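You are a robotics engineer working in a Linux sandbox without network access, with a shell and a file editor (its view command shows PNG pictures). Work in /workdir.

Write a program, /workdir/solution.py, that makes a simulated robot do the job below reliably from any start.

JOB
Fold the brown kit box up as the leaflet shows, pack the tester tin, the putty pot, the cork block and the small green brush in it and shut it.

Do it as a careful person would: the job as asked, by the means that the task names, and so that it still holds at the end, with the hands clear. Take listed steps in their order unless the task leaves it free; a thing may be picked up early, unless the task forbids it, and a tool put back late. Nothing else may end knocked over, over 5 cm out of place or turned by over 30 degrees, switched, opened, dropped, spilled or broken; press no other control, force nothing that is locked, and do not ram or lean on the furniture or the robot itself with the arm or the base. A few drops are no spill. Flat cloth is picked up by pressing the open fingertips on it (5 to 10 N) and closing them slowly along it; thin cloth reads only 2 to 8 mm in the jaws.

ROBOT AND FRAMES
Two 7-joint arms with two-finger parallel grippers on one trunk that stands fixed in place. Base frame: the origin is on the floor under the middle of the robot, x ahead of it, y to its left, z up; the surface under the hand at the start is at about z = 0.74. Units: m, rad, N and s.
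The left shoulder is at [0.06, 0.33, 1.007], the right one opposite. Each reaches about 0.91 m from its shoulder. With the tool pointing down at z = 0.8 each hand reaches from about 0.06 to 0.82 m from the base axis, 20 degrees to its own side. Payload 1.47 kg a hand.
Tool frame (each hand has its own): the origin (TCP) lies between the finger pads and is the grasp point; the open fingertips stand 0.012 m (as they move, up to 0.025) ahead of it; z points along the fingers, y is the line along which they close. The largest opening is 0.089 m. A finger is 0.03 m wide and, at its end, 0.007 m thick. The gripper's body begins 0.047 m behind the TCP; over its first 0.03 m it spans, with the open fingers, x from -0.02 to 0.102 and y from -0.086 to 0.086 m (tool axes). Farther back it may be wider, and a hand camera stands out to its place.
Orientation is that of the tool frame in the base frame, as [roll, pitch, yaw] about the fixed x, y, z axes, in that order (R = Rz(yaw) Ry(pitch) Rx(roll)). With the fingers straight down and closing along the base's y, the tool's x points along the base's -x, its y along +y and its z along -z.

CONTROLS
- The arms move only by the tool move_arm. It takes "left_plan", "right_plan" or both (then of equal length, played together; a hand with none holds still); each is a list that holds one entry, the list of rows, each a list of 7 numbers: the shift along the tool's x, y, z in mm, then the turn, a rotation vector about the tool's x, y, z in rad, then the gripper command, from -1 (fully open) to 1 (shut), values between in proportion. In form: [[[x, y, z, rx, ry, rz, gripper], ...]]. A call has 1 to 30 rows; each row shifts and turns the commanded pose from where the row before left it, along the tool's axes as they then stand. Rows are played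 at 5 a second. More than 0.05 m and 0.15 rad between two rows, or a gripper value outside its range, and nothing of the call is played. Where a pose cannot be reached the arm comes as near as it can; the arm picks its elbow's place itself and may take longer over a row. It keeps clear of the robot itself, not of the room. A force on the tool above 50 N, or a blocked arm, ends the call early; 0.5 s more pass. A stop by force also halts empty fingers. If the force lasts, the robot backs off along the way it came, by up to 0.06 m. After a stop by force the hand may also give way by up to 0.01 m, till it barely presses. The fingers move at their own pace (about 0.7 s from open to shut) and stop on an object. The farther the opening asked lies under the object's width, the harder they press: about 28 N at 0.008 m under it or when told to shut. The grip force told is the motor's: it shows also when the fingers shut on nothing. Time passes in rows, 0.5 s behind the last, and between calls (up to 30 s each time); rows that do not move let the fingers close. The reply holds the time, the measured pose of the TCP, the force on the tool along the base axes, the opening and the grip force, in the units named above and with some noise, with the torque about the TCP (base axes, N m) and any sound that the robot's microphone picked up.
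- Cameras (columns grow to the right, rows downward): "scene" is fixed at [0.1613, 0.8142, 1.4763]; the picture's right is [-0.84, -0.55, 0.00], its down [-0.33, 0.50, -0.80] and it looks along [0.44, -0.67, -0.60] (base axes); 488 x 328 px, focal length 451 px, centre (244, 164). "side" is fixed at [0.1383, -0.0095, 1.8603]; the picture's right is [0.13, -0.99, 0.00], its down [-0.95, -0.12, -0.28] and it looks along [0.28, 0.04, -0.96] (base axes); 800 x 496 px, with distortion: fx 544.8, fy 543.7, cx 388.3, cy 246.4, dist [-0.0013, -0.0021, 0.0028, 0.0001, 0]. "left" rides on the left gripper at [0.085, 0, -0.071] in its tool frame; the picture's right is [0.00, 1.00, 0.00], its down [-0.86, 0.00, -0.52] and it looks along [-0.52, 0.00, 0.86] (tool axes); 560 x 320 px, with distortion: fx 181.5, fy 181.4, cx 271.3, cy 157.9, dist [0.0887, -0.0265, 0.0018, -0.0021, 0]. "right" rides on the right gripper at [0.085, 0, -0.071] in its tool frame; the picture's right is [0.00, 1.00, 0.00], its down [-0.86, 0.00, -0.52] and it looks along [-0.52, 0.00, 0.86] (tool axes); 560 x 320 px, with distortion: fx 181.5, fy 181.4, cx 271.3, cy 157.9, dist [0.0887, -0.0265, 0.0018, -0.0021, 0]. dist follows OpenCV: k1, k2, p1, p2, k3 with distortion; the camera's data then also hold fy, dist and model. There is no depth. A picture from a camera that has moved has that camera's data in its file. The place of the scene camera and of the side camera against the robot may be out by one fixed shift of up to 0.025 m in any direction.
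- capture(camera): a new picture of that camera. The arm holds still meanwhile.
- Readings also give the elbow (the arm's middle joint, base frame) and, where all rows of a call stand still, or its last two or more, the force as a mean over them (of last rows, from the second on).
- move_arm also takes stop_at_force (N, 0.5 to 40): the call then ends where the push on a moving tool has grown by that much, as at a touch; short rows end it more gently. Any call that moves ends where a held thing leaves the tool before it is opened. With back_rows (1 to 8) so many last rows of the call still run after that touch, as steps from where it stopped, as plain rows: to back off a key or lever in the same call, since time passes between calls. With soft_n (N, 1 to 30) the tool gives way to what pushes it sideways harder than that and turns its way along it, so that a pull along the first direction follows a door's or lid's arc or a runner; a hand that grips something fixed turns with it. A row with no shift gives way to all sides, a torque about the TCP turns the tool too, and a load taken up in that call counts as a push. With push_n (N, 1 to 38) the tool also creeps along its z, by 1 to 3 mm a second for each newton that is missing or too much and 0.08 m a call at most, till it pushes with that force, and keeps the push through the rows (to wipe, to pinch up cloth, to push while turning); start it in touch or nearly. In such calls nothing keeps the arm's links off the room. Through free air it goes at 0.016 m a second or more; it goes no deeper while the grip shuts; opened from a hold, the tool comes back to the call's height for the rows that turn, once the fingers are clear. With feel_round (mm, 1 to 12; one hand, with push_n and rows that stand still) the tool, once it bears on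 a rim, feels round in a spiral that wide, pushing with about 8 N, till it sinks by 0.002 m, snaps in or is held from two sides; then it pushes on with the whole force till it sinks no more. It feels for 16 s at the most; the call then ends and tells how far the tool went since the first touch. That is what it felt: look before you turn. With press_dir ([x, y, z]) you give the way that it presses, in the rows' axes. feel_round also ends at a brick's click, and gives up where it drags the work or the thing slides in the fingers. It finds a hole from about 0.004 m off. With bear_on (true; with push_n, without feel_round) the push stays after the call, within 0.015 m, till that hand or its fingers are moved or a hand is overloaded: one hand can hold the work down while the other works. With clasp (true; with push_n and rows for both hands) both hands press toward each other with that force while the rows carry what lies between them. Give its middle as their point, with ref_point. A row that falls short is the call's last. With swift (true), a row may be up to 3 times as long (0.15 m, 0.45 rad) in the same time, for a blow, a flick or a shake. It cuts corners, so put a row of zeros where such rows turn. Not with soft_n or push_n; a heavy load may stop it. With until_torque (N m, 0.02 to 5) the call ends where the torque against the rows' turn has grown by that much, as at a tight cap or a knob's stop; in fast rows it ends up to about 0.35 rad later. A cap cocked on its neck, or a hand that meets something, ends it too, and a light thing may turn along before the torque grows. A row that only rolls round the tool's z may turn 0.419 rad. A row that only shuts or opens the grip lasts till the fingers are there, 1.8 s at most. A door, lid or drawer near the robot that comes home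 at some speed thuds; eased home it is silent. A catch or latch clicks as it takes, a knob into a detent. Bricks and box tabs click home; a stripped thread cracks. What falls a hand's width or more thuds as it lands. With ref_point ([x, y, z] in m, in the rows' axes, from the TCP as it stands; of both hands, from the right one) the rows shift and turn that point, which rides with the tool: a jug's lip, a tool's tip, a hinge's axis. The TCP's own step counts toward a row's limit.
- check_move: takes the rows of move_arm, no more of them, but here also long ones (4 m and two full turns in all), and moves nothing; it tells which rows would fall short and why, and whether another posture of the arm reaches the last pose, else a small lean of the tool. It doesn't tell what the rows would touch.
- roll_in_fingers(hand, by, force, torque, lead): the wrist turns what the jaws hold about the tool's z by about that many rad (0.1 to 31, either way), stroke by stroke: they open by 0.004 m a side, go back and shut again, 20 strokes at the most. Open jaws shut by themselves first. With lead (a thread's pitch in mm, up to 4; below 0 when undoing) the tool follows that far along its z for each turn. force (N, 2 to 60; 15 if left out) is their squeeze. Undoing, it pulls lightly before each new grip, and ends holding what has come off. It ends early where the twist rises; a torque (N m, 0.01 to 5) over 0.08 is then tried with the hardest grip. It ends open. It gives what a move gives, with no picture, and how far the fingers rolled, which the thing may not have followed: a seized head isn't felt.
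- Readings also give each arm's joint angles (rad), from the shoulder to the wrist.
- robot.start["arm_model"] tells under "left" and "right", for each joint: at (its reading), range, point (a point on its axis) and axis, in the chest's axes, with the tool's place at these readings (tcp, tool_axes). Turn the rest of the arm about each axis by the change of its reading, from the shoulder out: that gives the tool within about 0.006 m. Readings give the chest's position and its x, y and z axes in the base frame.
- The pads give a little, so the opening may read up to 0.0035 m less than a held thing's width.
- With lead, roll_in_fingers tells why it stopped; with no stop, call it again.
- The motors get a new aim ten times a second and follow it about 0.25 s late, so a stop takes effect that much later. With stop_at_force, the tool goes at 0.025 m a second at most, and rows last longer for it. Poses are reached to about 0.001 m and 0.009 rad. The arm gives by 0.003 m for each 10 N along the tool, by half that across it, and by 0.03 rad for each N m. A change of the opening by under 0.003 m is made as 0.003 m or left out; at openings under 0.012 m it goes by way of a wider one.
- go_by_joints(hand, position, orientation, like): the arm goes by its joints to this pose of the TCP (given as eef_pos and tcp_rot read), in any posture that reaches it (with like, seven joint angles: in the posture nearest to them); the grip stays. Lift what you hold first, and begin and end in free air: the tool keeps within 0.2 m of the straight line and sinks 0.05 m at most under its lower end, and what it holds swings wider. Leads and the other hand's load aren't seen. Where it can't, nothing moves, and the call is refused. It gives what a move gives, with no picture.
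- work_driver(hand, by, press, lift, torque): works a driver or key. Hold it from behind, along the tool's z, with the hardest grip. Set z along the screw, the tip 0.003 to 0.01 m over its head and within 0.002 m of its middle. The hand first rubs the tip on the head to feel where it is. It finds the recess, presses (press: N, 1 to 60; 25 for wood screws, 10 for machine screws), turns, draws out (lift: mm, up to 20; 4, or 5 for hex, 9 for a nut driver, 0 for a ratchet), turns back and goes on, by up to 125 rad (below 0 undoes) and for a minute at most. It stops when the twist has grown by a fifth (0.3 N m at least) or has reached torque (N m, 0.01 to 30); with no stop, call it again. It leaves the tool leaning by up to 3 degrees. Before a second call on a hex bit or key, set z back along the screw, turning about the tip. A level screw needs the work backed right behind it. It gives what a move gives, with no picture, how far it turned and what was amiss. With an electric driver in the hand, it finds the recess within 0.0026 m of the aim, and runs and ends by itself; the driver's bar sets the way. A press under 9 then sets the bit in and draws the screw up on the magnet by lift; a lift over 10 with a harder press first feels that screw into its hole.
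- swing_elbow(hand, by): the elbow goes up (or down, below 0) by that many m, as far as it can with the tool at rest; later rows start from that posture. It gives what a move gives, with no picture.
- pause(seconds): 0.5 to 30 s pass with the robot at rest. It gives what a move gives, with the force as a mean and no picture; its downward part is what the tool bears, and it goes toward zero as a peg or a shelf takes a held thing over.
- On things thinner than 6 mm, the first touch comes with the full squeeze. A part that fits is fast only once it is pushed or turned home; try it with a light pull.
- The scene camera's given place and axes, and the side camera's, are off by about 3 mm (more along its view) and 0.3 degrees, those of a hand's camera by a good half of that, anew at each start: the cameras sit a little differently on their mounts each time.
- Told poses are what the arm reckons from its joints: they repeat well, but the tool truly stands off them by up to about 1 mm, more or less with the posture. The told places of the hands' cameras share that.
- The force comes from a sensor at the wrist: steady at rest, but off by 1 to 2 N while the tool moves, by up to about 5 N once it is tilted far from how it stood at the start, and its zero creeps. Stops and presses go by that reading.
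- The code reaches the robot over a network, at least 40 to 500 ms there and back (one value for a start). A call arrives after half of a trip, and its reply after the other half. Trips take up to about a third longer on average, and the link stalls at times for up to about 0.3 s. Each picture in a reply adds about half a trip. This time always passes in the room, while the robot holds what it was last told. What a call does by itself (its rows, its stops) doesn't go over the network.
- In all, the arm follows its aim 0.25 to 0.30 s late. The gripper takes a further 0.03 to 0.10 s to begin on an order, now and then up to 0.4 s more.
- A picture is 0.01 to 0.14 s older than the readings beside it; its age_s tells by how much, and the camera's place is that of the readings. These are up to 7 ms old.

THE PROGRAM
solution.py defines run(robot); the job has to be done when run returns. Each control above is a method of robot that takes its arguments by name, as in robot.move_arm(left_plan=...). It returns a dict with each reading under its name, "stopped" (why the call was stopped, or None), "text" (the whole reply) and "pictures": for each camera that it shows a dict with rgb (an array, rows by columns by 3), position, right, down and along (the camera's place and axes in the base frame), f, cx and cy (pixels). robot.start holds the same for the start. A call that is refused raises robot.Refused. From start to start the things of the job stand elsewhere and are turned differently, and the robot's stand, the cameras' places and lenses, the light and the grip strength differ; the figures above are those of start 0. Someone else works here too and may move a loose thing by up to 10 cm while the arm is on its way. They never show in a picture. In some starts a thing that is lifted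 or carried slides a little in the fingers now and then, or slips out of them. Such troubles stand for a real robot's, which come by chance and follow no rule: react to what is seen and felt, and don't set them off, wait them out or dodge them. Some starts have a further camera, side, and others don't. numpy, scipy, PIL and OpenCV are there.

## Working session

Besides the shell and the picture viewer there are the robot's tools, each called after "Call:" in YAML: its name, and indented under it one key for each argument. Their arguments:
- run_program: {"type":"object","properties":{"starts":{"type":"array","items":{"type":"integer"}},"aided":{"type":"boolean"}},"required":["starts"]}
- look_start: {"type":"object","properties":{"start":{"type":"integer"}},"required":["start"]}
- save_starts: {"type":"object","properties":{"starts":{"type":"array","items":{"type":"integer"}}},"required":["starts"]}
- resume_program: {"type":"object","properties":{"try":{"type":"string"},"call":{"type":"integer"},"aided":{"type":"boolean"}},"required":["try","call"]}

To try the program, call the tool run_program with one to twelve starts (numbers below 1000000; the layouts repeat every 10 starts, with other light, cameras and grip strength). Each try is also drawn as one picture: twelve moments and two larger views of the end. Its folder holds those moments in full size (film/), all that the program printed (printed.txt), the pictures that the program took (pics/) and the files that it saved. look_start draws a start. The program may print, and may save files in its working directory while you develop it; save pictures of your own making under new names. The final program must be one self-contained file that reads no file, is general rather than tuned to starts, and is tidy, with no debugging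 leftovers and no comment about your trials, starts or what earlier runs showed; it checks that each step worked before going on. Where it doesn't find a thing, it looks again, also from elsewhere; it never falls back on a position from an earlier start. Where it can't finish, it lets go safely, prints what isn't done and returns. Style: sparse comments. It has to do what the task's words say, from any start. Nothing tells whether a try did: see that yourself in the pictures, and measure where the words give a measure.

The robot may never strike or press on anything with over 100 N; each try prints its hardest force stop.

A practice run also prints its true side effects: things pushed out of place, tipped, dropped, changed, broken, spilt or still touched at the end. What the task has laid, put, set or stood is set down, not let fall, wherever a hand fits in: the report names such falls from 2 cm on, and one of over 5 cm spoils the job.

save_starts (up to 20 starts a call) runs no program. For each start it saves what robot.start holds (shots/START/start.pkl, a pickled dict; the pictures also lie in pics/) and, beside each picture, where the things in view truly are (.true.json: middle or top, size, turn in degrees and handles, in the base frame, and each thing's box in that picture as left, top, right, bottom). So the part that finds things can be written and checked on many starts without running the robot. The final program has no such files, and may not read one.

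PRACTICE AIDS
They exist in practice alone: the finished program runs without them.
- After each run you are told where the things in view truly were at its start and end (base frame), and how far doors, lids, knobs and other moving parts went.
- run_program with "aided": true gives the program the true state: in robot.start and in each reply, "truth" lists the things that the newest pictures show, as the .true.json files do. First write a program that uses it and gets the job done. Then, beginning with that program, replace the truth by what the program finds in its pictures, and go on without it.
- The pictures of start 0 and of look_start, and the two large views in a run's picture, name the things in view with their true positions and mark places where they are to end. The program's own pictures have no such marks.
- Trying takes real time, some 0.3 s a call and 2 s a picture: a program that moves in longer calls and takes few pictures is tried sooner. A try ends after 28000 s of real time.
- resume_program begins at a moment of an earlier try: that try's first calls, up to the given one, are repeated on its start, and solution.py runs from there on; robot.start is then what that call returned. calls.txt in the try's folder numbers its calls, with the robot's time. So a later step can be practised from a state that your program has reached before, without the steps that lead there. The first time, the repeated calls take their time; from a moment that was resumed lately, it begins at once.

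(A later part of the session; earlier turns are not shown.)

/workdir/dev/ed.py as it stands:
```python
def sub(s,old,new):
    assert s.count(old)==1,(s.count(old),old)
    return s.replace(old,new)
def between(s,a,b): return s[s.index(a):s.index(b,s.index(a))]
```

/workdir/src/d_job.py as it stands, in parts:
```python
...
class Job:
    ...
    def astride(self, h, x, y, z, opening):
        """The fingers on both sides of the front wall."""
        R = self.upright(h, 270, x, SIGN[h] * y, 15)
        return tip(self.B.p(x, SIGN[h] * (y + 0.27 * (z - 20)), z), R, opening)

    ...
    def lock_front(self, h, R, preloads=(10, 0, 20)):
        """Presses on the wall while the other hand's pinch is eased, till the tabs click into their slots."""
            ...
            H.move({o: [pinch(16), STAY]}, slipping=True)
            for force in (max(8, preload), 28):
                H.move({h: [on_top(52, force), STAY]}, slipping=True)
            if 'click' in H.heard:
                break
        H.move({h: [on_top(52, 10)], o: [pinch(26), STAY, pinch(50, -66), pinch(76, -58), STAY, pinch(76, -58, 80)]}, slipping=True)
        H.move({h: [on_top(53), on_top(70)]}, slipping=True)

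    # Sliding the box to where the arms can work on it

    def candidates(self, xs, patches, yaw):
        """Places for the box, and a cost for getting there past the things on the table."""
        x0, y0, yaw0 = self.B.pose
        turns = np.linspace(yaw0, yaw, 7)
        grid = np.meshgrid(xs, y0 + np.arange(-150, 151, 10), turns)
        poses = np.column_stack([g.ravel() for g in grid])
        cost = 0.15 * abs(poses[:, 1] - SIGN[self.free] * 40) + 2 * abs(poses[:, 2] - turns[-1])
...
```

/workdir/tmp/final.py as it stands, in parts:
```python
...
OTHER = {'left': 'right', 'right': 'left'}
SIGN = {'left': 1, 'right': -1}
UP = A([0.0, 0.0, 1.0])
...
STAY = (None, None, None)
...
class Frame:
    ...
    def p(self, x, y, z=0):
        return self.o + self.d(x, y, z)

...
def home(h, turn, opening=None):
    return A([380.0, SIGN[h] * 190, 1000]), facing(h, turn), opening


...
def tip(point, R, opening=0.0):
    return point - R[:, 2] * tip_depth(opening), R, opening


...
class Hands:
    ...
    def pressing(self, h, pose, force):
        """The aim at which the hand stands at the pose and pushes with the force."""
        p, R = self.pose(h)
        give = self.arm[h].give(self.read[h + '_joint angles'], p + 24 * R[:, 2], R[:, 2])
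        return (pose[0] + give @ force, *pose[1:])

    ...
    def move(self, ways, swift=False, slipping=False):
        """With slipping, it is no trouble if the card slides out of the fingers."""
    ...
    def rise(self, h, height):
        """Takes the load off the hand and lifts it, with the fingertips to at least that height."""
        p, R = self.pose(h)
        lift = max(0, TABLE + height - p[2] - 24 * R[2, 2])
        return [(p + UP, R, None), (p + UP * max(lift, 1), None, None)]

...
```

```bash
cd /workdir && cat src/b_model.py src/z_dev.py; diff src_057/d_job.py src/d_job.py
```

```text
# The box. Panel: parent, a point of its crease, the way from the crease to its free end, its flat outline.

CARD = 2.8


def mirrored(half):
    return half + [(x, -y) for x, y in half[::-1]]


def box_panels():
    panels = {
        'floor': (None, None, None, mirrored([(-76.5, 106.5), (76.5, 106.5)])),
        'front wall': ('floor', (-76.5, 0), (-1, 0), mirrored([(-125.6, 107), (-76.5, 107)])),
        'wall top': ('front wall', (-125.6, 0), (-1, 0), mirrored([(-132.3, 105), (-125.6, 105)])),
        'inner wall': ('wall top', (-132.3, 0), (-1, 0), mirrored([(-180, 100.5), (-132.3, 103)])),
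        'back wall': ('floor', (76.5, 0), (1, 0), mirrored([(76.5, 107), (125.5, 107)])),
        'lid': ('back wall', (125.5, 0), (1, 0), mirrored([(125.5, 102), (268.5, 102)])),
        'flap': ('lid', (268.5, 0), (1, 0), mirrored([(268.5, 96), (309, 86)])),
    }
    for h, s in SIGN.items():
        for name, parent, crease, out, outline in (
                ('side', 'floor', (0, 106.5), (0, 1), [(-73.2, 106.5), (-73.2, 155.5), (73.2, 155.5), (73.2, 106.5)]),
                ('front ear', h + ' side', (-73.2, 0), (-1, 0),
                 [(-73.2, 109), (-131.7, 111), (-131.7, 143), (-120, 154.5), (-73.2, 154.5)]),
                ('back ear', h + ' side', (73.2, 0), (1, 0), [(73.2, 109), (128, 111), (128, 154), (73.2, 154.5)]),
                ('wing', 'lid', (0, 102), (0, 1),
                 [(132, 102), (142, 122), (158, 136), (180, 143), (246, 143), (265, 102)])):
            panels[f'{h} {name}'] = (parent, (crease[0], s * crease[1]), (out[0], s * out[1]),
                                     [(x, s * y) for x, y in outline])
    return panels


PANELS = box_panels()
FRONT = ('front wall', 'wall top', 'inner wall')
LID = ('back wall', 'lid', 'flap')
USUAL_STATES = {
    FRONT: [(0, 0, 0), (0, 15, 7), (15, 18, 12), (32, 20, 15), (50, 22, 18), (50, 40, 30), (50, 56, 40), (68, 70, 40),
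            (88, 90, 30), (88, 90, 60), (90, 90, 90)],
    LID: [(40, 0, 53), (52, 8, 53), (52, 25, 55), (52, 40, 63), (60, 52, 63), (75, 55, 65), (88, 60, 70), (88, 78, 85),
          (88, 93, 86)],
}


def placements(angles):
    """Rotation and shift that take each panel from the flat sheet to where it is folded."""
    placed = {'floor': (np.eye(3), np.zeros(3))}
    for name, (parent, crease, out, _) in list(PANELS.items())[1:]:
        Q, c = rot(np.cross([*out, 0], UP), angles[name]), A([*crease, CARD / 2])
        R, t = placed[parent]
        placed[name] = (R @ Q, R @ (c - Q @ c) + t)
    return placed


def front_rim(wall, top, inner):
    """The free end of the inner wall: how far out from the floor's crease, and how high."""
    return A([0, CARD / 2]) + 49.1 * ray(wall) + 6.7 * ray(wall + top) + 47.7 * ray(wall + top + inner)


def along_outline(corners, step):
    corners = A(corners, float)
    return np.vstack([a + np.outer(span(0, 1, step / max(norm(b - a), 1e-6)), b - a)
                      for a, b in zip(corners, np.roll(corners, -1, 0))])


OUTLINES = {name: np.insert(along_outline(panel[3], 12), 2, CARD / 2, 1) for name, panel in PANELS.items()}


def panel_points(angles):
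    return [OUTLINES[name] @ R.T + t for name, (R, t) in placements(angles).items()]


# The things: length, width, height, the width and the place along it where it is gripped.

THINGS = {'tester tin': (54, 54, 23, 54, 0), 'putty pot': (49, 49, 22, 49, 0),
          'cork block': (69, 43, 20, 43, 0), 'small green brush': (126, 25, 16, 18, -14)}


def is_round(name):
    return THINGS[name][0] == THINGS[name][1]


def thing_outline(name, place):
    length, width, height = THINGS[name][:3]
    if is_round(name):
        outline = ray(np.arange(0, 360, 20)).T * width / 2
    else:
        outline = along_outline(mirrored([(-length / 2, width / 2), (length / 2, width / 2)]), 10)
    return place.world(np.insert(outline, 2, height, 1))


def thing_solid(name, place):
    top = thing_outline(name, place)
    return np.vstack([top, top - THINGS[name][2] * UP])


def gaps(poses, points, patch):
    """For each pose (x, y, yaw) of the box, how far the nearest point is from a patch (x0, x1, y0, y1) of it."""
    if not len(points):
        return np.full(len(poses), 1e3)
    dx, dy = points[:, 0] - poses[:, :1], points[:, 1] - poses[:, 1:2]
    c, s = ray(poses[:, 2:])
    x, y = c * dx + s * dy, c * dy - s * dx
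    beyond_x = np.maximum(patch[0] - x, x - patch[1])
    beyond_y = np.maximum(min(patch[2:]) - y, y - max(patch[2:]))
    outside = np.hypot(np.maximum(beyond_x, 0), np.maximum(beyond_y, 0))
    return (outside + np.minimum(np.maximum(beyond_x, beyond_y), 0)).min(1)

np.set_printoptions(precision=1, suppress=True, linewidth=200)
import sys, pickle, traceback
_LOG = open('log.txt', 'w')
def print(*a):
    _LOG.write(' '.join(str(x) for x in a) + '\n'); _LOG.flush()
TRUE = {'right lid wing': 'right wing', 'left lid wing': 'left wing', 'lid flap': 'flap'}
SEEN, SHOWN, CALLS, JOB, LOOKS, STATES = {}, {}, [0], [], [], []
def short(n): return ''.join(w[0] for w in n.split()) if ' ' in n else n
def absorb(reply):
    for t in reply.get('truth', []):
        n = t['name'].replace('brown kit box ', '')
        SEEN[TRUE.get(n, n)] = t
def true_frame(n):
    t = SEEN[n]
    return Frame(t['centre'][0] * 1000, t['centre'][1] * 1000, wrap(t['yaw'] + (90 if n == 'brown kit box' else 0)))
def note(tag, hands):
    J = JOB[0]; H, B = J.H, J.B
    out = '#%d %.0f %s' % (CALLS[0], H.read['t'], tag)
    for h in hands:
        p, R = H.pose(h)
        q = H.read[h + '_joint angles']
        out += ' %s%s F%s' % (h[0].upper(), np.round(B.local(p + R[:, 2] * tip_depth(H.width(h))), 1).tolist(), np.round(B.R.T @ H.force(h), 1).tolist())
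        if H.width(h) > 1: out += ' w%.0f' % H.width(h)
        if max(abs(q[0]), abs(q[2]), abs(q[4]), abs(q[6])) > 2.95 or abs(q[1]) > 1.9 or q[3] < 0.5: out += ' q%s' % np.round(q, 1).tolist()
    for n, t in sorted(SEEN.items()):
        if 'now' in t and abs(t['now'] - SHOWN.get(n, 0)) > 1.5:
            SHOWN[n] = t['now']
            out += ' %s=%.0f' % (short(n), t['now'])
    if 'brown kit box' in SEEN:
        F = true_frame('brown kit box')
        if F.distance(B) > 2.5: out += ' box(%.0f,%.0f,%.0f)' % (*B.local(F.o)[:2], F.yaw - B.yaw)
    extra = [l[:150] for l in H.reply['text'].split('\n') if not l.startswith(('t:', 'left_', 'right_', 'left joints', 'right joints', 'chest', 'stopped', 'stops so far'))]
    print(out.replace(', ', ','), *extra, (H.reply['stopped'] or '')[:90])
_take = Hands.take
def take(self, reply):
    f = sys._getframe(1)
    moved = list(f.f_locals.get('part', [])) if f.f_code.co_name == 'move' else []
    while f.f_code.co_name in ('move', 'wait'): f = f.f_back
    try:
        _take(self, reply)
    finally:
        if JOB and (moved or reply['stopped']): note(f.f_code.co_name, [h for h in HANDS if h in moved or reply['stopped']])
Hands.take = take

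_find_box, _find_thing, _settle = find_box, find_thing, Crease.settle
def find_box(views, pose, angles, names, poses):
    fit = _find_box(views, pose, angles, names, poses)
    B = Frame(*fit.pose)
    err = ''
    if 'brown kit box' in SEEN:
        F = true_frame('brown kit box'); err = 'err(%.0f,%.0f,%.0f)' % (*F.local(B.o)[:2], B.yaw - F.yaw)
    print('  look', fit.pose, 'sup %.2f' % fit.support(), err, *('%s %.0f' % (short(n), fit.angles[n]) + ('/%.0f' % SEEN[n]['now'] if n in SEEN else '') for n in names))
    return fit
def find_thing(views, name, places, expected=None):
    G, c = _find_thing(views, name, places, expected)
    B, err = JOB[0].B, ''
    if name in SEEN:
        F = true_frame(name); err = 'err(%.0f,%.0f,%.0f) tilt %d' % (*(G.o - F.o)[:2], 0 if is_round(name) else wrap(2 * (G.yaw - F.yaw)) / 2, SEEN[name]['tilt'])
    print('  thing', name, B.local(G.o)[:2], '%.0f clarity %.2f' % (wrap(G.yaw - B.yaw), c), err)
    return G, c
def settle(self, tcp, radius):
    f = self.foot; _settle(self, tcp, radius)
    print('  settle out %.1f up %.1f' % ((self.foot - f) @ self.out, (self.foot - f)[2]))
Crease.settle = settle

def state(J):
    return dict(B=J.B.pose.copy(), angles=dict(J.angles), things={n: p.pose.copy() for n, p in J.things.items()}, leaflet=J.leaflet, free=J.free, tin_hand=J.tin_hand, stances=J.stances, astray=J.astray)
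class Tape:
    def __init__(s, robot):
        s.robot, s.Refused, s.items, s.start = robot, robot.Refused, [], robot.start
        if RESUME:
            start, old, _, states = pickle.load(open('/workdir/runs/%s/tape.pkl' % RESUME[0], 'rb'))
            absorb(start)
            s.start = dict(start)
            for _, _, reply in old[:RESUME[1]]:
                absorb(reply); s.start.update(reply)
            s.state = states[RESUME[1]]
        absorb(s.start)
    def __getattr__(s, name):
        def call(**kw):
            STATES.append(state(JOB[0]))
            reply = getattr(s.robot, name)(**kw)
            s.items.append((name, kw, reply))
            CALLS[0] = len(s.items)
            absorb(reply)
            return reply
        return call
    def save(s):
        pickle.dump((dict(s.start), [(a, b, dict(c)) for a, b, c in s.items], LOOKS, STATES), open('tape.pkl', 'wb'))

_Job, _run = Job, run
class Job(_Job):
    def __init__(self, robot):
        _Job.__init__(self, robot); JOB.append(self)
    def locate(self, panels, thing):
        before = (self.B.pose.copy(), dict(self.angles), {n: p.pose.copy() for n, p in self.things.items()})
        ok = _Job.locate(self, panels, thing)
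        LOOKS.append((CALLS[0], list(panels), thing, before, {n: dict(t) for n, t in SEEN.items()}))
        return ok
    def survey(self, *a, **k):
        print('survey'); _Job.survey(self, *a, **k)
    def step(self, what, *a, **k):
        print('==', what); _Job.step(self, what, *a, **k)
def run(robot):
    T = Tape(robot)
    try:
        if RESUME:
            J = Job(T); J.__dict__.update(T.state); J.B = Frame(*J.B); J.things = {n: Frame(*p) for n, p in J.things.items()}
            exec(RESUME[2], dict(globals(), J=J, T=T)); print('DONE')
        else:
            _run(T)
    except BaseException:
        print(traceback.format_exc())
    T.save()
372a373
>             self.pinch_front(o)
411,413c412,414
<     def lock_front(self, h, R):
<         """The other hand pinches the two walls together, then this one presses the tabs home."""
<         H, B, s, o = self.H, self.B, SIGN[h], OTHER[h]
---
>     def pinch_front(self, h):
>         """This hand pinches the two walls together."""
>         H, B, s = self.H, self.B, SIGN[h]
416c417
<             return self.astride(o, x, 68, z, opening)
---
>             return self.astride(h, x, 68, z, opening)
418,425c419,423
<         def on_top(z):
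<             return tip(B.p(-72, s * 20, z), R)
< 
<         halfway = tip(B.p(0, -s * 110, 110), self.upright(o, 225, 0, -s * 110, 20))
<         H.move({o: H.rise(o, 55) + [halfway, pinch(-61, 100, 72)]}, swift=True)
<         H.move({o: [pinch(-61, z, 72) for z in (60, 26, 26, 13)] + [pinch(-61, 10, 50), STAY, STAY]})
<         H.move({o: [pinch(-64, 10, 37), pinch(-67, 10, 24), STAY]})
<         H.move({o: [pinch(-68.5, 10, 0), pinch(-71.5, 10, 0), STAY]})
---
>         halfway = tip(B.p(0, s * 110, 110), self.upright(h, 225, 0, s * 110, 20))
>         H.move({h: H.rise(h, 55) + [halfway, pinch(-61, 100, 72)]}, swift=True)
>         H.move({h: [pinch(-61, z, 72) for z in (60, 26, 26, 13)] + [pinch(-61, 10, 50), STAY, STAY]})
>         H.move({h: [pinch(-64, 10, 37), pinch(-67, 10, 24), STAY]})
>         H.move({h: [pinch(-68.5, 10, 0), pinch(-71.5, 10, 0), STAY]})
427c425
<             if H.width(o) > 12:
---
>             if H.width(h) > 12:
429,434c427,448
<         expect(5 < H.width(o) < 15, 'the two walls did not come together')
<         H.move({o: [pinch(-73, 10, 0), STAY], h: H.rise(h, 72) + [on_top(66)]})
<         H.move({o: [pinch(-73, 10, 16), STAY], h: [on_top(61), on_top(58)]})
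<         for force in (8, 28):
<             H.move({h: [H.pressing(h, on_top(52), -UP * force), STAY]}, slipping=True)
<         H.move({h: [on_top(53), on_top(70)], o: [STAY, pinch(-73, 10, 26), STAY, pinch(-73, 70, 26)]}, slipping=True)
---
>         expect(5 < H.width(h) < 15, 'the two walls did not come together')
> 
>     def lock_front(self, h, R, preloads=(10, 0, 20)):
>         """Presses on the wall while the other hand's pinch is eased, till the tabs click into their slots."""
>         H, B, s, o = self.H, self.B, SIGN[h], OTHER[h]
> 
>         def pinch(opening, x=-73, z=10):
>             return self.astride(o, x, 68, z, opening)
> 
>         def on_top(z, force=0):
>             return H.pressing(h, tip(B.p(-72, s * 20, z), R), -force * UP)
> 
>         H.move({o: [pinch(0), STAY], h: H.rise(h, 72) + [on_top(66)]})
>         for preload in preloads:
>             H.move({o: [pinch(0), STAY, STAY], h: [on_top(61), on_top(57)] + ([on_top(52, preload)] if preload else [])}, slipping=True)
>             H.move({o: [pinch(16), STAY]}, slipping=True)
>             for force in (max(8, preload), 28):
>                 H.move({h: [on_top(52, force), STAY]}, slipping=True)
>             if 'click' in H.heard:
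>                 break
>         H.move({h: [on_top(52, 10)], o: [pinch(26), STAY, pinch(50, -66), pinch(76, -58), STAY, pinch(76, -58, 80)]}, slipping=True)
>         H.move({h: [on_top(53), on_top(70)]}, slipping=True)
664c678
<             H.move({h: H.swing(h, H.aim[h], (p + 75 * UP, R, w)) + [(p + 30 * UP, R, w), (p, R, w)]})
---
>             H.move({h: H.swing(h, H.aim[h], (p + 75 * UP, R, w)) + [(p + z * UP, R, w) for z in (32, 16, 7, 0)]})
```

```bash
cd /workdir && cat dev/show.py; ls runs | tail -30; sed -n 316,332p src/d_job.py; for r in 058_start60 058_start79 057_start69 058_start62; do echo "--- $r"; grep -n -E "roll_front|lock_front|raise_front" runs/$r/log.txt | head -24 | cut -c1-220; done
```

```text
import sys,re
run,a=sys.argv[1:3]; b=sys.argv[3] if len(sys.argv)>3 else None
on=False
for l in open('/workdir/runs/%s/log.txt'%run):
    if not on and re.search(a,l): on=True
    elif on and b and re.search(b,l): break
    if not on or re.search(r' travel| back_off',l) and not re.search(r'box\(|stopp|heard',l): continue
    l=re.sub(r'-?\d+\.\d(?=[],])',lambda m:'%d'%round(float(m.group())),l); l=re.sub(r'F\[-?[01],-?[01],-?[01]\] ','',l)
    print(re.sub(r'^(#\d+) \d+ (\w{3})\w*',r'\1 \2',l).rstrip()[:150])
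048_start33
048_start34
048_start39
049_start41
049_start42
049_start45
049_start49
050_start49
051_start49
052_start49
053_start56
053_start57
053_start58
053_start59
054_start58
055_start58
056_start58
057_start61
057_start63
057_start68
057_start69
058_start60
058_start62
058_start64
058_start65
058_start66
058_start67
058_start73
058_start79
059_start60

        self.step(f'folding the {h} ears', lambda: self.hover(goals, tuple(ears.values())),
                  lambda: min(self.angles[n] for n in ears.values()) > 72, work)
        self.angles.update(dict.fromkeys(ears.values(), 90))

    def astride(self, h, x, y, z, opening):
        """The fingers on both sides of the front wall."""
        R = self.upright(h, 270, x, SIGN[h] * y, 15)
        return tip(self.B.p(x, SIGN[h] * (y + 0.27 * (z - 20)), z), R, opening)

    def fold_front(self, h):
        H, s, o, spot = self.H, SIGN[h], OTHER[h], (32,)
        presses, slides = [], []
        H.heard = ''

        def across(x, y):
            return Crease(self.B.p(x, s * y), self.B.d(-1, 0), self.upright(h, 270, -190, s * y))
--- 058_start60
65:#73 181 raise_front R[-50.5,-35.9,75.6] F[-4.5,-0.2,2.8] 
66:#74 182 roll_front R[-31.3,-36.9,42.8] F[-1.1,-0.2,5.7] 
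67:#75 184 roll_front R[-36.7,-36.0,23.9] F[2.9,0.3,5.6] 
68:#76 186 lock_front L[-60.7,90.1,100.2] F[0.2,0.1,-0.3] w72 
69:#77 188 lock_front L[-60.7,65.6,9.5] F[-0.3,-0.3,-0.3] w50 
70:#78 189 lock_front L[-66.4,66.0,9.9] F[0.1,0.1,-0.2] w26 
71:#79 190 lock_front L[-71.5,65.5,8.8] F[0.1,0.1,-0.2] w10 
72:#80 193 lock_front L[-72.8,65.6,8.6] F[0.2,0.0,-0.5] w9 R[-71.5,-20.4,65.2] F[0.2,0.2,0.1] 
73:#81 194 lock_front L[-72.7,65.6,9.4] F[0.4,-0.4,-0.5] w18 R[-71.5,-20.4,57.5] F[0.1,0.3,0.2] 
74:#82 196 lock_front L[-72.8,65.6,10.2] F[-0.2,-0.6,-0.1] w18 R[-71.1,-19.9,53.3] F[-0.9,-0.1,3.1] stopped in row 2 (left hand): the held thing left the tool; the commanded pose is now the 
75:#83 197 lock_front R[-71.0,-19.7,52.5] F[0.2,-0.1,11.3] 
76:#84 198 lock_front R[-70.5,-19.5,51.7] F[2.6,0.6,28.2] 
77:#85 200 lock_front L[-73.5,81.4,69.3] F[-1.4,-0.7,-1.5] w28 R[-71.9,-20.9,69.0] F[1.5,0.5,1.8] 
--- 058_start79
65:#73 187 raise_front R[-54.7,-23.0,75.1] F[-3.3,0.0,1.7] 
66:#74 189 roll_front R[-30.3,-23.8,42.2] F[-0.8,-0.5,4.7] 
67:#75 190 roll_front R[-35.6,-22.9,22.4] F[1.2,0.3,3.8] 
68:#76 192 lock_front L[-61.2,89.6,100.7] F[-0.4,0.1,-0.3] w72 
69:#77 195 lock_front L[-60.9,64.9,10.2] F[-1.4,-0.1,0.2] w50 
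70:#78 196 lock_front L[-66.6,64.8,10.6] F[-0.4,0.4,0.4] w25 
71:#79 197 lock_front L[-71.1,65.3,9.8] F[-0.3,-0.1,-0.6] w9 
72:#80 199 lock_front L[-72.5,65.2,9.5] F[-0.5,-0.0,-0.5] w9 R[-72.6,-20.2,65.8] F[-0.5,0.2,0.1] 
73:#81 200 lock_front L[-72.5,65.1,10.4] F[-0.6,-0.0,0.0] w17 R[-71.7,-19.9,57.4] F[-0.1,0.2,0.0] 
74:#82 202 lock_front R[-71.6,-19.8,53.1] F[-0.4,-1.4,10.9] 
75:#83 203 lock_front R[-71.6,-19.8,52.8] F[0.4,-1.8,29.2] 
76:#84 204 lock_front L[-73.4,81.2,70.0] F[0.3,0.3,-1.2] w27 R[-71.6,-20.0,70.2] F[-0.1,0.4,0.5] 
105:#127 346 lock_front L[-61.1,89.1,100.1] F[-0.6,0.2,-0.1] w72 
106:#128 348 lock_front L[-61.0,65.5,9.5] F[-0.4,0.0,0.0] w50 
107:#129 349 lock_front L[-67.1,65.2,10.3] F[-0.5,-0.2,-0.5] w24 
108:#130 351 lock_front L[-71.1,65.3,10.3] F[0.4,-1.0,2.7] w3 
115:#138 365 lock_front L[-61.3,89.5,99.4] F[-0.5,0.1,-0.6] w72 
116:#139 367 lock_front L[-61.3,64.2,10.2] F[-0.3,-0.0,-0.1] w50 
117:#140 369 lock_front L[-66.8,63.8,10.5] F[-0.3,-0.3,0.1] w24 
118:#141 370 lock_front L[-71.3,64.0,10.2] F[-0.1,-0.7,0.1] w3 
125:#149 385 lock_front L[-60.4,89.2,100.0] F[0.3,0.1,-0.2] w72 
126:#150 387 lock_front L[-60.9,64.3,9.7] F[-0.2,-0.2,-0.4] w50 
127:#151 388 lock_front L[-66.7,65.0,9.9] F[-0.4,-0.3,-0.7] w24 
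128:#152 390 lock_front L[-70.3,64.2,10.2] F[0.4,0.0,2.6] w3 
--- 057_start69
65:#73 173 raise_front R[-53.3,-23.3,75.7] F[-3.7,-0.4,1.9] 
66:#74 174 roll_front R[-28.6,-24.0,42.3] F[-1.0,-0.8,4.1] 
67:#75 175 roll_front R[-34.1,-23.6,22.3] F[0.5,-1.1,3.5] 
68:#76 178 lock_front L[-60.4,90.1,100.3] F[0.8,0.2,0.2] w72 
69:#77 180 lock_front L[-60.7,65.4,10.3] F[-0.6,0.1,-0.1] w50 
70:#78 181 lock_front L[-66.1,64.8,10.0] F[0.4,0.3,0.4] w26 
71:#79 183 lock_front L[-71.6,65.5,9.0] F[0.3,0.1,-0.1] w9 
72:#80 184 lock_front L[-72.9,65.2,9.0] F[0.3,0.1,-0.3] w9 R[-71.5,-20.4,66.4] F[-0.4,-0.2,-0.3] 
73:#81 185 lock_front L[-73.1,65.1,9.7] F[0.2,0.1,0.2] w16 R[-71.3,-20.6,57.5] F[-0.1,-0.4,0.1] 
74:#82 186 lock_front R[-71.1,-21.8,52.6] F[0.1,-1.9,9.3] heard: click, click 
75:#83 187 lock_front R[-70.5,-21.5,51.0] F[0.3,-2.0,27.6] 
76:#84 189 lock_front L[-72.7,82.0,69.9] F[0.6,0.1,0.5] w26 R[-70.8,-20.3,70.1] F[-0.4,-0.5,-0.2] 
--- 058_start62
83:#91 234 raise_front L[-52.4,28.8,74.5] F[-3.8,0.2,1.4] 
84:#92 235 roll_front L[-30.8,29.0,42.8] F[-1.2,-0.2,4.9] 
85:#93 237 roll_front L[-36.2,28.9,22.2] F[2.5,-0.3,4.5] 
86:#94 239 lock_front R[-60.8,-89.6,100.1] F[1.0,0.4,0.6] w72 
87:#95 241 lock_front R[-60.7,-65.5,9.4] F[1.2,0.2,0.7] w50 
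88:#96 243 lock_front R[-66.7,-65.2,9.6] F[1.3,-0.2,1.0] w27 
89:#97 244 lock_front R[-71.8,-65.1,9.9] F[0.1,0.4,3.1] w18 
90:#101 253 lock_front L[-71.9,19.7,65.0] F[0.4,-0.1,-0.4] R[-72.8,-65.2,9.2] F[1.2,-0.1,0.8] w9 
91:#102 254 lock_front L[-71.8,20.4,57.3] F[0.5,0.1,-0.2] R[-72.9,-65.2,10.0] F[1.0,0.1,1.1] w16 
92:#103 255 lock_front L[-71.9,20.0,52.2] F[0.6,0.0,8.9] heard: click, click 
93:#104 256 lock_front L[-71.4,20.1,50.9] F[1.3,0.3,27.0] 
94:#105 258 lock_front L[-71.5,19.9,69.1] F[0.6,-0.2,0.0] R[-73.0,-81.6,69.9] F[0.9,0.5,0.8] w26 
```

```bash
cd /workdir && cat runs/059_start60/log.txt | cut -c1-260; ls runs/059_start60 runs/059_start60/film; cat dev/raw.py; cat dev/grip.py
```

```text
#1 194 lock_front L[-73.0,65.4,9.6] F[0.1,0.0,-0.1] w9 R[-71.7,-19.3,66.3] F[0.4,0.3,0.5] fw=90 iw=110 lbe=93 lfe=90 ls=92 rbe=96 rfe=90 rs=92 wt=70 
#2 196 lock_front L[-73.4,66.3,8.7] F[-0.2,2.3,-4.2] w9 R[-71.8,-19.2,54.2] F[-1.3,-1.5,14.2] 
#3 197 lock_front L[-71.0,63.3,12.7] F[-1.4,-0.2,2.6] w14 R[-72.2,-19.5,54.0] F[0.0,0.0,0.6] iw=103 stopped in row 1 (left hand): the force on the tool passed its limit at 50 N (the readings
Traceback (most recent call last):
  File "solution.py", line 269, in move
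    return self.move(ways, swift)
           ~~~~~~~~~^^^^^^^^^^^^^
  File "solution.py", line 281, in move
    self.take(reply)
    ~~~~~~~~~^^^^^^^
  File "solution.py", line 1594, in take
    _take(self, reply)
    ~~~~~^^^^^^^^^^^^^
  File "solution.py", line 226, in take
    raise Hitch(reply['stopped'])
<run_path>.Hitch: stopped in row 1 (left hand): the force on the tool passed its limit at 50 N (the readings are from after the stop); the commanded pose is now the measured one

During handling of the above exception, another exception occurred:

Traceback (most recent call last):
  File "solution.py", line 1663, in run
    exec(RESUME[2], dict(globals(), J=J, T=T)); print('DONE')
    ~~~~^^^^^^^^^^^^^^^^^^^^^^^^^^^^^^^^^^^^^^
  File "<string>", line 1, in <module>
  File "solution.py", line 1218, in lock_front
    H.move({o: [pinch(16), STAY]}, slipping=True)
    ~~~~~~^^^^^^^^^^^^^^^^^^^^^^^^^^^^^^^^^^^^^^^
  File "solution.py", line 271, in move
    expect('held thing' in str(hitch), hitch)
    ~~~~~~^^^^^^^^^^^^^^^^^^^^^^^^^^^^^^^^^^^
  File "solution.py", line 44, in expect
    raise Hitch(otherwise)
<run_path>.Hitch: stopped in row 1 (left hand): the force on the tool passed its limit at 50 N (the readings are from after the stop); the commanded pose is now the measured one

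runs/059_start60:
calls.txt
film
film.png
log.txt
printed.txt
solution.py
tape.pkl

runs/059_start60/film:
00_0s.png
01_27s.png
02_46s.png
03_61s.png
04_75s.png
05_87s.png
06_108s.png
07_123s.png
08_141s.png
09_159s.png
10_186s.png
11_197s.png
exec(open('/workdir/dev/lib.py').read())
run,h,a,b=sys.argv[1],sys.argv[2],int(sys.argv[3]),int(sys.argv[4])
s,it,L,ST=pickle.load(open('/workdir/runs/%s/tape.pkl'%run,'rb'))
for i in range(a-1,b):
    n,k,r=it[i]
    if h+'_eef_pos' not in r: continue
    B=Frame(*ST[i]['B']); p=A(r[h+'_eef_pos'])*1000; R=Rotation.from_euler('xyz',r[h+'_tcp_rot']).as_matrix(); w=r[h+'_grip_width']*1000
    print(i+1,n[:5],len(k[h+'_plan'][0]) if h+'_plan' in k else '-','tip',B.local(p+R[:,2]*tip_depth(w)),'F',B.R.T@r[h+'_wrist_force'],'mean',B.R.T@r[h+'_mean force'] if h+'_mean force' in r else '','M',np.round(B.R.T@r[h+'_moment'],2).tolist(),'w%.1f g%.0f'%(w,r[h+'_grip_force']),'q',np.round(r[h+'_joint angles'],1).tolist() if i==a-1 else '','STOP' if r['stopped'] else '')
import pickle,glob,sys,numpy as np
from scipy.spatial.transform import Rotation
for d in sorted(sum((glob.glob('/workdir/runs/%s_*'%a) for a in sys.argv[1:]),[])):
    try: it=pickle.load(open(d+'/tape.pkl','rb'))[1]
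    except Exception: continue
    cmd={'left':-1,'right':-1}; g={h:[] for h in cmd}; fl=[]; n=0; mom=[]
    for i,(nm,k,r) in enumerate(it):
        for h in cmd:
            if h+'_plan' in k: cmd[h]=k[h+'_plan'][0][-1][6]
            if h+'_grip_width' in r and cmd[h]>.99 and r[h+'_grip_width']<0.0021:
                F=np.array(r[h+'_wrist_force']); R=Rotation.from_euler('xyz',r[h+'_tcp_rot']).as_matrix()
                if np.linalg.norm(F)<2: g[h].append(r[h+'_grip_force'])
                elif np.linalg.norm(F)>8:
                    n+=1
                    if r[h+'_grip_width']>0.00025: fl.append('%d:%.1f/%s'%(i+1,r[h+'_grip_width']*1000,np.round(R.T@F).astype(int).tolist()))
                    if np.linalg.norm(r[h+'_moment'])>0.9: mom.append('%d:%.1f'%(i+1,np.linalg.norm(r[h+'_moment'])))
    print(d[-11:],'g',[round(float(np.median(v))) for v in g.values() if v],'%d/%d'%(len(fl),n),' '.join(fl[:5]).replace(', ',','),'M',*mom[:6])
```

```bash
cd /workdir && python3 dev/grip.py 058 | cut -c1-220; python3 dev/grip.py 057 | cut -c1-220; python3 dev/grip.py 053 | cut -c1-220; python3 dev/grip.py 049 | cut -c1-220
```

```text
058_start60 g [16, 16] 0/51  M
058_start62 g [23, 23] 0/86  M
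058_start64 g [23, 23] 0/85  M
058_start65 g [23, 23] 0/85  M
058_start66 g [23, 23] 0/84  M
058_start67 g [22, 23] 0/85  M
058_start73 g [23, 20] 0/89  M
058_start79 g [23, 23] 0/49  M
057_start61 g [23, 22] 0/81  M
057_start63 g [13, 16] 0/85  M
057_start68 g [21, 21] 0/85  M
057_start69 g [23, 23] 0/84  M
053_start56 g [18, 18] 0/83  M
053_start57 g [23, 23] 0/86  M
053_start58 g [18, 18] 0/82  M
053_start59 g [23, 23] 0/97  M
049_start41 g [23, 23] 0/88  M 37:1.8 38:1.8 39:1.8 40:1.8 41:1.8 42:1.6
049_start42 g [22, 23] 0/83  M
049_start45 g [23, 22] 0/82  M
049_start49 g [0, 17] 20/63 28:1.2/[0,3,-31] 40:1.2/[-3,-11,-5] 41:1.2/[-8,-6,-18] 42:0.8/[-1,-3,-8] 64:1.2/[1,8,-24] M
```

```bash
cd /workdir && for r in $(ls -d runs/04[4-8]_* | head -14); do echo "--- $r"; grep -E "roll_front|lock_front" $r/log.txt | head -12 | sed -E 's/ (lbe|rbe|lfe|rfe|ls|rs)=-?[0-9]+//g' | grep -E "wt=|iw=|click" | cut -c1-200; done
```

```text
--- runs/044_start0
#54 104 roll_front R[-51.0,-20.4,75.4] F[-3.5,-0.7,1.6] fw=92 iw=17 wt=35 
#55 106 roll_front R[-30.7,-17.7,53.8] F[-2.4,-1.1,5.8] iw=51 wt=41 stops so far: 1, the hardest at 56 N stopped in row 6 (right hand): the force on the tool passed its limit at 56 N (the readings are
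--- runs/044_start2
#54 100 roll_front L[-53.9,8.0,75.3] F[-3.2,-1.1,2.5] fw=91 iw=14 wt=39 
#55 102 roll_front L[-41.2,10.4,21.2] F[3.2,2.3,2.4] fw=88 iw=97 wt=54 
#56 104 lock_front R[-58.5,-89.5,99.3] F[-0.1,-0.8,0.1] w66 iw=92 wt=49 box(-12,-0,0) 
#57 107 lock_front R[-58.9,-68.0,10.2] F[-1.9,-7.0,1.7] w49 fw=86 wt=45 box(-18,13,13) 
#58 108 lock_front R[-65.8,-67.8,9.6] F[1.6,-6.1,0.2] w25 fw=90 iw=118 wt=43 box(-2,2,2) 
#59 109 lock_front R[-71.8,-67.6,8.9] F[1.1,-5.1,-0.4] w9 iw=122 wt=57 
#61 112 lock_front R[-73.1,-65.8,9.8] F[0.1,-0.5,-0.1] w16 iw=120 wt=51 box(-3,2,0) 
#62 114 lock_front L[-71.2,20.6,55.1] F[-0.2,0.6,2.4] iw=116 wt=56 box(-3,2,0) stopped in row 2 (right hand): the held thing left the tool; the commanded pose is now the measured one
--- runs/044_start4
#62 118 roll_front R[-55.3,-8.5,76.6] F[-2.5,1.4,2.9] fw=91 iw=21 wt=31 
#63 119 roll_front R[-41.0,-4.0,55.2] F[-0.5,-0.3,3.5] iw=51 wt=42 stops so far: 1, the hardest at 59 N stopped in row 6 (right hand): the force on the tool passed its limit at 59 N (the readings are 
--- runs/044_start6
#54 104 roll_front L[-54.5,8.5,75.6] F[-3.2,-0.9,1.9] fw=92 iw=16 wt=35 
#55 106 roll_front L[-36.8,3.5,55.2] F[-0.9,0.5,3.5] iw=49 wt=42 stops so far: 1, the hardest at 53 N stopped in row 6 (left hand): the force on the tool passed its limit at 53 N (the readings are fro
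--- runs/045_start0
#62 133 roll_front R[-50.9,-20.4,75.5] F[-4.0,-0.2,2.2] fw=91 iw=23 wt=32 
#63 134 roll_front R[-32.0,-21.2,42.8] F[-1.2,-0.2,3.9] wt=81 
#64 135 roll_front R[-36.4,-20.6,25.2] F[3.3,-1.4,6.9] iw=34 wt=99 
#67 141 lock_front L[-66.1,65.0,9.4] F[-0.0,0.4,0.4] w27 iw=60 box(-2,-2,0) 
#68 142 lock_front L[-70.8,65.1,9.8] F[-0.3,-0.0,2.9] w21 fw=89 iw=82 wt=84 box(-2,-2,0) 
--- runs/045_start2
#62 133 roll_front L[-55.9,7.8,75.4] F[-4.3,-0.7,2.0] fw=91 iw=39 wt=17 
#63 134 roll_front L[-35.6,8.6,43.7] F[-1.2,0.1,5.4] iw=45 wt=66 
#64 136 roll_front L[-42.0,7.9,24.3] F[3.1,-0.2,5.3] fw=88 iw=53 wt=92 
#65 138 lock_front R[-61.0,-89.8,100.1] F[0.1,-0.4,0.2] w72 iw=44 wt=96 box(-9,-0,0) 
#66 140 lock_front R[-61.0,-68.1,11.4] F[-2.2,-6.8,4.0] w50 iw=45 box(-10,6,3) 
#67 142 lock_front R[-66.0,-68.2,10.3] F[0.9,-5.7,-0.2] w27 iw=62 box(-1,3,0) 
#68 143 lock_front R[-70.3,-67.3,9.7] F[0.4,-4.6,1.4] w16 iw=100 wt=73 box(1,4,-1) 
--- runs/045_start4
#70 146 roll_front R[-56.3,-7.6,75.3] F[-3.6,0.6,2.0] fw=91 iw=18 wt=34 
#71 147 roll_front R[-38.2,-7.6,42.8] F[-0.8,0.8,4.6] wt=92 
#72 149 roll_front R[-43.0,-6.6,24.5] F[3.9,0.4,6.1] iw=48 wt=98 
#73 152 lock_front L[-61.4,90.1,100.2] F[0.1,0.0,0.1] w72 iw=41 box(-14,-2,0) 
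#74 154 lock_front L[-61.7,69.3,11.2] F[-2.2,5.5,3.9] w50 wt=97 box(-17,-11,-7) 
#75 155 lock_front L[-66.7,69.2,9.8] F[1.8,6.3,0.3] w27 fw=89 iw=63 box(-4,-5,-1) 
#76 157 lock_front L[-71.1,68.7,9.6] F[1.4,5.2,0.3] w11 iw=109 wt=70 box(2,-4,1) 
#77 158 lock_front L[-73.1,65.2,9.6] F[0.2,-0.0,0.1] w9 R[-72.0,-19.9,65.4] F[-0.3,0.4,-0.6] wt=72 box(0,-8,0) 
#78 160 lock_front L[-73.0,65.3,10.4] F[-0.1,0.1,0.2] w16 iw=101 wt=78 box(0,-8,0) 
#79 160 lock_front R[-71.9,-21.3,52.1] F[-0.5,-2.4,10.7] iw=94 wt=86 box(1,-6,0) heard: click, click 
#80 162 lock_front R[-72.0,-21.2,51.3] F[0.7,-2.2,28.2] iw=87 wt=92 box(1,-6,0) 
--- runs/045_start6
#62 129 roll_front L[-55.6,7.6,74.7] F[-4.4,0.4,2.2] fw=91 iw=34 wt=22 
#63 130 roll_front L[-35.7,7.8,42.6] F[-0.4,-0.9,4.4] wt=77 
#64 132 roll_front L[-41.3,7.5,24.9] F[4.0,-0.3,6.1] iw=45 wt=98 
#65 134 lock_front R[-61.4,-89.3,100.2] F[0.2,-0.2,-1.1] w72 iw=38 box(-15,1,0) 
#66 136 lock_front R[-55.8,-68.3,26.4] F[-10.0,-5.0,31.2] w52 iw=53 box(-12,12,6) 
#78 155 roll_front L[-55.4,9.9,74.9] F[0.1,0.0,0.4] fw=56 wt=64 
--- runs/046_start0
#66 138 roll_front R[-31.5,-20.7,42.8] F[-1.3,-0.7,4.1] wt=78 
#67 139 roll_front R[-36.4,-20.3,24.8] F[3.5,-2.2,7.3] iw=35 wt=99 
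#69 144 lock_front L[-60.6,64.8,9.6] F[-0.5,0.2,0.1] w50 iw=34 box(-8,-2,0) 
#70 145 lock_front L[-66.3,65.0,9.8] F[-0.0,0.3,-0.2] w26 fw=89 iw=62 
#71 146 lock_front L[-71.1,65.3,9.5] F[-0.3,-0.4,2.1] w20 iw=87 wt=80 
#75 154 lock_front L[-72.6,65.5,9.4] F[0.1,0.2,-0.3] w9 R[-72.3,-19.9,65.8] F[0.4,-0.1,0.1] iw=109 wt=71 
#76 156 lock_front L[-72.5,65.1,10.5] F[-0.0,0.2,0.1] w16 iw=102 wt=77 
#77 157 lock_front R[-71.8,-20.7,51.7] F[-0.9,-2.1,9.6] iw=95 wt=84 heard: click, click 
#78 158 lock_front R[-71.5,-20.7,51.2] F[-0.0,0.2,27.2] fw=90 iw=91 wt=88 
--- runs/046_start1
#66 157 roll_front R[-31.2,-19.3,42.6] F[-0.8,0.5,4.7] iw=37 wt=70 
#67 158 roll_front R[-36.3,-19.0,23.3] F[3.6,-0.8,5.7] wt=98 
#69 163 lock_front L[-60.6,65.1,10.4] F[0.0,-0.3,0.0] w50 iw=35 box(-4,0,0) 
#70 165 lock_front L[-66.5,64.9,9.9] F[0.2,-0.6,0.2] w27 fw=89 iw=61 
#71 166 lock_front L[-71.7,64.5,10.3] F[-0.1,-1.4,2.9] w20 iw=87 wt=80 box(-3,-1,0) 
#75 176 lock_front L[-73.4,64.8,9.6] F[0.1,-0.1,-0.1] w9 R[-71.8,-20.4,66.2] F[-0.1,0.1,0.2] iw=108 wt=72 
#76 177 lock_front L[-73.4,64.8,9.4] F[-0.1,-0.2,0.1] w16 iw=102 wt=76 
#77 179 lock_front R[-72.2,-21.0,51.6] F[-0.5,-3.1,10.0] iw=96 wt=84 heard: click, click 
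#78 180 lock_front R[-72.8,-20.7,50.8] F[0.9,-1.8,27.9] iw=90 wt=90 
--- runs/046_start6
#66 137 roll_front L[-30.9,8.4,42.3] F[-0.6,-0.2,4.1] wt=76 
#67 138 roll_front L[-34.4,8.1,23.0] F[3.0,0.8,4.0] iw=38 wt=98 
#68 140 lock_front R[-61.1,-89.5,101.0] F[0.3,0.1,-0.4] w72 iw=36 box(-5,-0,0) 
#70 144 lock_front R[-66.3,-67.0,8.8] F[1.1,-4.3,-0.7] w27 fw=89 iw=61 
#71 145 lock_front R[-70.5,-66.3,9.8] F[0.6,-4.1,2.2] w20 iw=89 wt=79 box(-2,1,-1) 
#75 153 lock_front L[-72.0,19.8,65.6] F[-0.2,-0.3,-0.2] R[-72.7,-64.5,9.4] F[-0.3,-0.1,-0.9] w9 iw=109 wt=72 box(0,3,0) 
#76 154 lock_front R[-72.7,-64.3,9.8] F[0.1,-0.3,-0.4] w16 iw=102 wt=76 box(-1,3,0) 
#77 155 lock_front L[-71.4,20.6,52.7] F[0.4,0.6,9.9] iw=96 wt=83 heard: click, click 
#78 156 lock_front L[-71.3,20.5,51.1] F[1.5,0.4,27.1] iw=86 wt=93 
--- runs/046_start9
#66 128 roll_front R[-30.6,-8.3,42.9] F[-0.8,0.2,5.0] iw=41 wt=68 
#67 130 roll_front R[-34.2,-8.5,22.2] F[1.3,0.0,4.2] fw=88 wt=97 
#68 132 lock_front L[-61.6,89.7,100.0] F[0.3,-0.1,-0.4] w72 iw=39 box(-5,-0,1) 
#70 135 lock_front L[-67.9,66.4,9.7] F[1.0,3.8,-0.2] w26 iw=62 box(-1,-0,1) 
#71 136 lock_front L[-72.4,66.0,10.3] F[0.2,2.6,1.9] w20 iw=88 wt=80 box(-2,-1,1) 
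#74 142 lock_front L[-73.7,64.9,9.4] F[0.1,0.1,-0.5] w9 R[-72.4,-19.9,66.2] F[0.2,0.1,-0.2] fw=90 iw=109 wt=72 box(1,-3,0) 
#75 143 lock_front L[-73.9,64.9,10.4] F[0.1,-0.2,-0.3] w16 iw=102 wt=77 box(1,-3,0) 
#76 144 lock_front R[-71.7,-20.6,52.4] F[0.5,-3.2,10.1] iw=94 wt=85 heard: click, click 
#77 145 lock_front R[-71.4,-20.7,51.5] F[1.4,-0.7,27.6] iw=87 wt=92 
--- runs/047_start3
#81 173 roll_front L[-31.1,11.7,41.4] F[-0.4,-0.6,3.2] wt=91 
#82 174 roll_front L[-35.4,10.7,23.2] F[1.7,1.1,5.5] iw=37 wt=99 
#84 179 lock_front R[-60.8,-65.8,9.1] F[-0.6,-2.1,-0.4] w50 iw=35 box(-7,2,-1) 
#85 180 lock_front R[-66.8,-65.7,10.1] F[-0.2,-2.2,0.5] w26 fw=89 iw=62 box(-1,2,0) 
#86 182 lock_front R[-71.2,-65.2,10.1] F[-0.9,-1.4,2.6] w21 iw=85 wt=82 box(-2,3,-1) 
#89 188 lock_front L[-72.2,20.4,65.5] F[0.4,-0.3,-0.2] R[-72.9,-65.5,8.6] F[-0.5,-0.2,-0.4] w9 iw=109 wt=72 box(1,3,0) 
#90 190 lock_front R[-72.7,-65.4,9.5] F[-0.5,-0.3,0.0] w16 iw=102 wt=77 
#91 191 lock_front L[-72.5,21.5,52.3] F[-1.2,3.8,12.4] fw=90 iw=95 wt=84 heard: click, click 
#92 192 lock_front L[-72.7,21.4,51.6] F[0.5,2.7,29.8] iw=89 wt=90 
--- runs/047_start5
#63 125 roll_front L[-30.8,8.9,42.3] F[-0.3,-0.2,4.5] iw=37 wt=72 
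#64 126 roll_front L[-34.3,9.0,23.0] F[2.6,0.6,4.5] iw=39 wt=98 
#65 128 lock_front R[-61.4,-89.6,101.1] F[-0.3,0.1,0.6] w72 iw=36 box(-6,0,0) 
#67 131 lock_front R[-67.5,-66.4,8.6] F[0.4,-3.4,0.4] w27 fw=89 iw=61 
#68 132 lock_front R[-71.8,-65.6,9.4] F[-1.0,-2.9,1.9] w21 iw=83 wt=82 box(-3,1,-1) 
#74 144 lock_front L[-72.4,20.2,65.2] F[0.1,0.1,0.3] R[-73.7,-65.4,8.9] F[-0.7,-0.1,-0.1] w9 iw=108 wt=72 
#75 146 lock_front R[-73.8,-65.3,10.0] F[-0.5,0.1,0.5] w16 iw=103 wt=76 
#76 146 lock_front L[-71.9,21.1,52.6] F[-0.3,2.6,11.9] iw=95 wt=84 heard: click, click 
#77 148 lock_front L[-71.5,21.0,51.3] F[1.1,1.9,27.8] iw=87 wt=92 
```

```bash
cd /workdir && sed -n 52,66p runs/058_start60/log.txt | cut -c1-200; sed -n 52,66p runs/058_start79/log.txt | cut -c1-200; cat runs/058_start60/printed.txt | head -30; cat dev/ed.py
```

```text
#60 154 work R[-100.5,-142.1,28.0] F[0.2,0.0,0.1] 
#61 156 work R[-45.9,-138.4,27.8] F[0.1,0.2,0.3] 
#62 159 travel L[41.8,63.5,118.2] F[0.0,-0.1,-0.3] R[19.0,-142.1,116.0] F[0.1,0.1,-0.1] 
  look [499.  -46.9  -3.9] sup 0.37  rbe 96 rfe 100
== rolling the front wall into its slots
#65 164 travel L[-134.4,228.9,235.3] F[0.1,0.0,-0.1] R[-109.2,-151.2,235.5] F[0.1,0.1,0.1] 
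#66 167 travel L[32.3,64.9,117.7] F[0.0,-0.1,-0.3] R[-195.5,-18.6,115.3] F[0.2,0.3,0.3] 
  look [498.6 -46.8  -4.2] sup 0.34  fw 0 wt 0 iw 0
#69 172 meet_rim L[32.9,19.3,3.0] F[4.6,5.3,34.2] R[-193.7,-19.0,-0.1] F[-1.9,-1.1,14.3] 
#70 174 meet_rim R[-185.3,-19.3,-0.1] F[-6.2,-0.5,3.4] 
  settle out -0.9 up -0.1
#71 177 lift_front R[-158.5,-19.7,44.7] F[-8.9,-0.8,7.9] 
#72 178 lift_front R[-194.6,-18.4,5.4] F[0.4,0.0,0.3] 
#73 181 raise_front R[-50.5,-35.9,75.6] F[-4.5,-0.2,2.8] 
#74 182 roll_front R[-31.3,-36.9,42.8] F[-1.1,-0.2,5.7] 
#60 158 work R[-100.1,-142.2,27.1] F[-0.1,-0.0,0.0] 
#61 160 work R[-45.3,-137.7,27.2] F[-0.1,-0.0,0.0] 
#62 162 travel L[43.1,65.5,117.2] F[-0.4,0.2,-0.5] R[20.0,-142.4,114.2] F[-0.1,-0.4,0.0] 
  look [456.2  85.8 -14.1] sup 0.40  rbe 90 rfe 98
== rolling the front wall into its slots
#65 168 travel L[-98.4,83.2,235.4] F[-0.1,0.2,0.3] R[-6.1,-285.8,236.0] F[0.0,-0.1,0.0] 
#66 171 travel L[32.7,64.2,117.3] F[-0.0,0.1,0.3] R[-198.5,-7.2,115.0] F[-0.1,-0.2,0.0] 
  look [456.8  85.4 -13.3] sup 0.41  fw 2 wt 2 iw 0
#69 177 meet_rim L[32.6,18.2,3.2] F[5.0,1.2,35.4] R[-197.3,-7.0,-0.4] F[-0.8,-1.4,12.3] 
#70 179 meet_rim R[-189.3,-7.5,-0.1] F[-6.7,-0.2,3.1] 
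  settle out -1.2 up -0.1
#71 182 lift_front R[-160.9,-7.9,44.6] F[-8.0,0.5,8.4] 
#72 184 lift_front R[-200.1,-5.8,5.0] F[0.1,0.0,0.1] 
#73 187 raise_front R[-54.7,-23.0,75.1] F[-3.3,0.0,1.7] 
#74 189 roll_front R[-30.3,-23.8,42.2] F[-0.8,-0.5,4.7] 
def sub(s,old,new):
    assert s.count(old)==1,(s.count(old),old)
    return s.replace(old,new)
def between(s,a,b): return s[s.index(a):s.index(b,s.index(a))]
```

```bash
cd /workdir && python3 - <<'E'
exec(open('dev/ed.py').read())
s=open('src/d_job.py').read()
old=between(s,"    def lock_front(self","    # Sliding the box")
new='''    def lock_front(self, h, R):
        """The other hand eases its pinch so that the tabs drop to their slots, and this one presses them home."""
        H, B, s, o = self.H, self.B, SIGN[h], OTHER[h]

        def pinch(opening, x=-73, z=10):
            return self.astride(o, x, 68, z, opening)

        def on_top(z, force=0):
            return H.pressing(h, tip(B.p(-72, s * 20, z), R), -force * UP)

        H.move({o: [pinch(0), STAY], h: H.rise(h, 72) + [on_top(66)]})
        H.move({o: [pinch(16), STAY], h: [on_top(61), on_top(58)]}, slipping=True)
        for force in (8, 28):
            H.move({h: [on_top(52, force), STAY]}, slipping=True)
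        H.move({h: [on_top(52, 10)], o: [pinch(26), STAY, pinch(50, -66), pinch(76, -58), STAY, pinch(76, -58, 80)]},
               slipping=True)
        H.move({h: [on_top(53), on_top(70)]}, slipping=True)

'''
s=sub(s,old,new)
open('src/d_job.py','w').write(s)
E
./mk.sh z_dev.py 058_start60 66 "J.astray=False; J.fold_front('right')"
```

```text
(no output)
```

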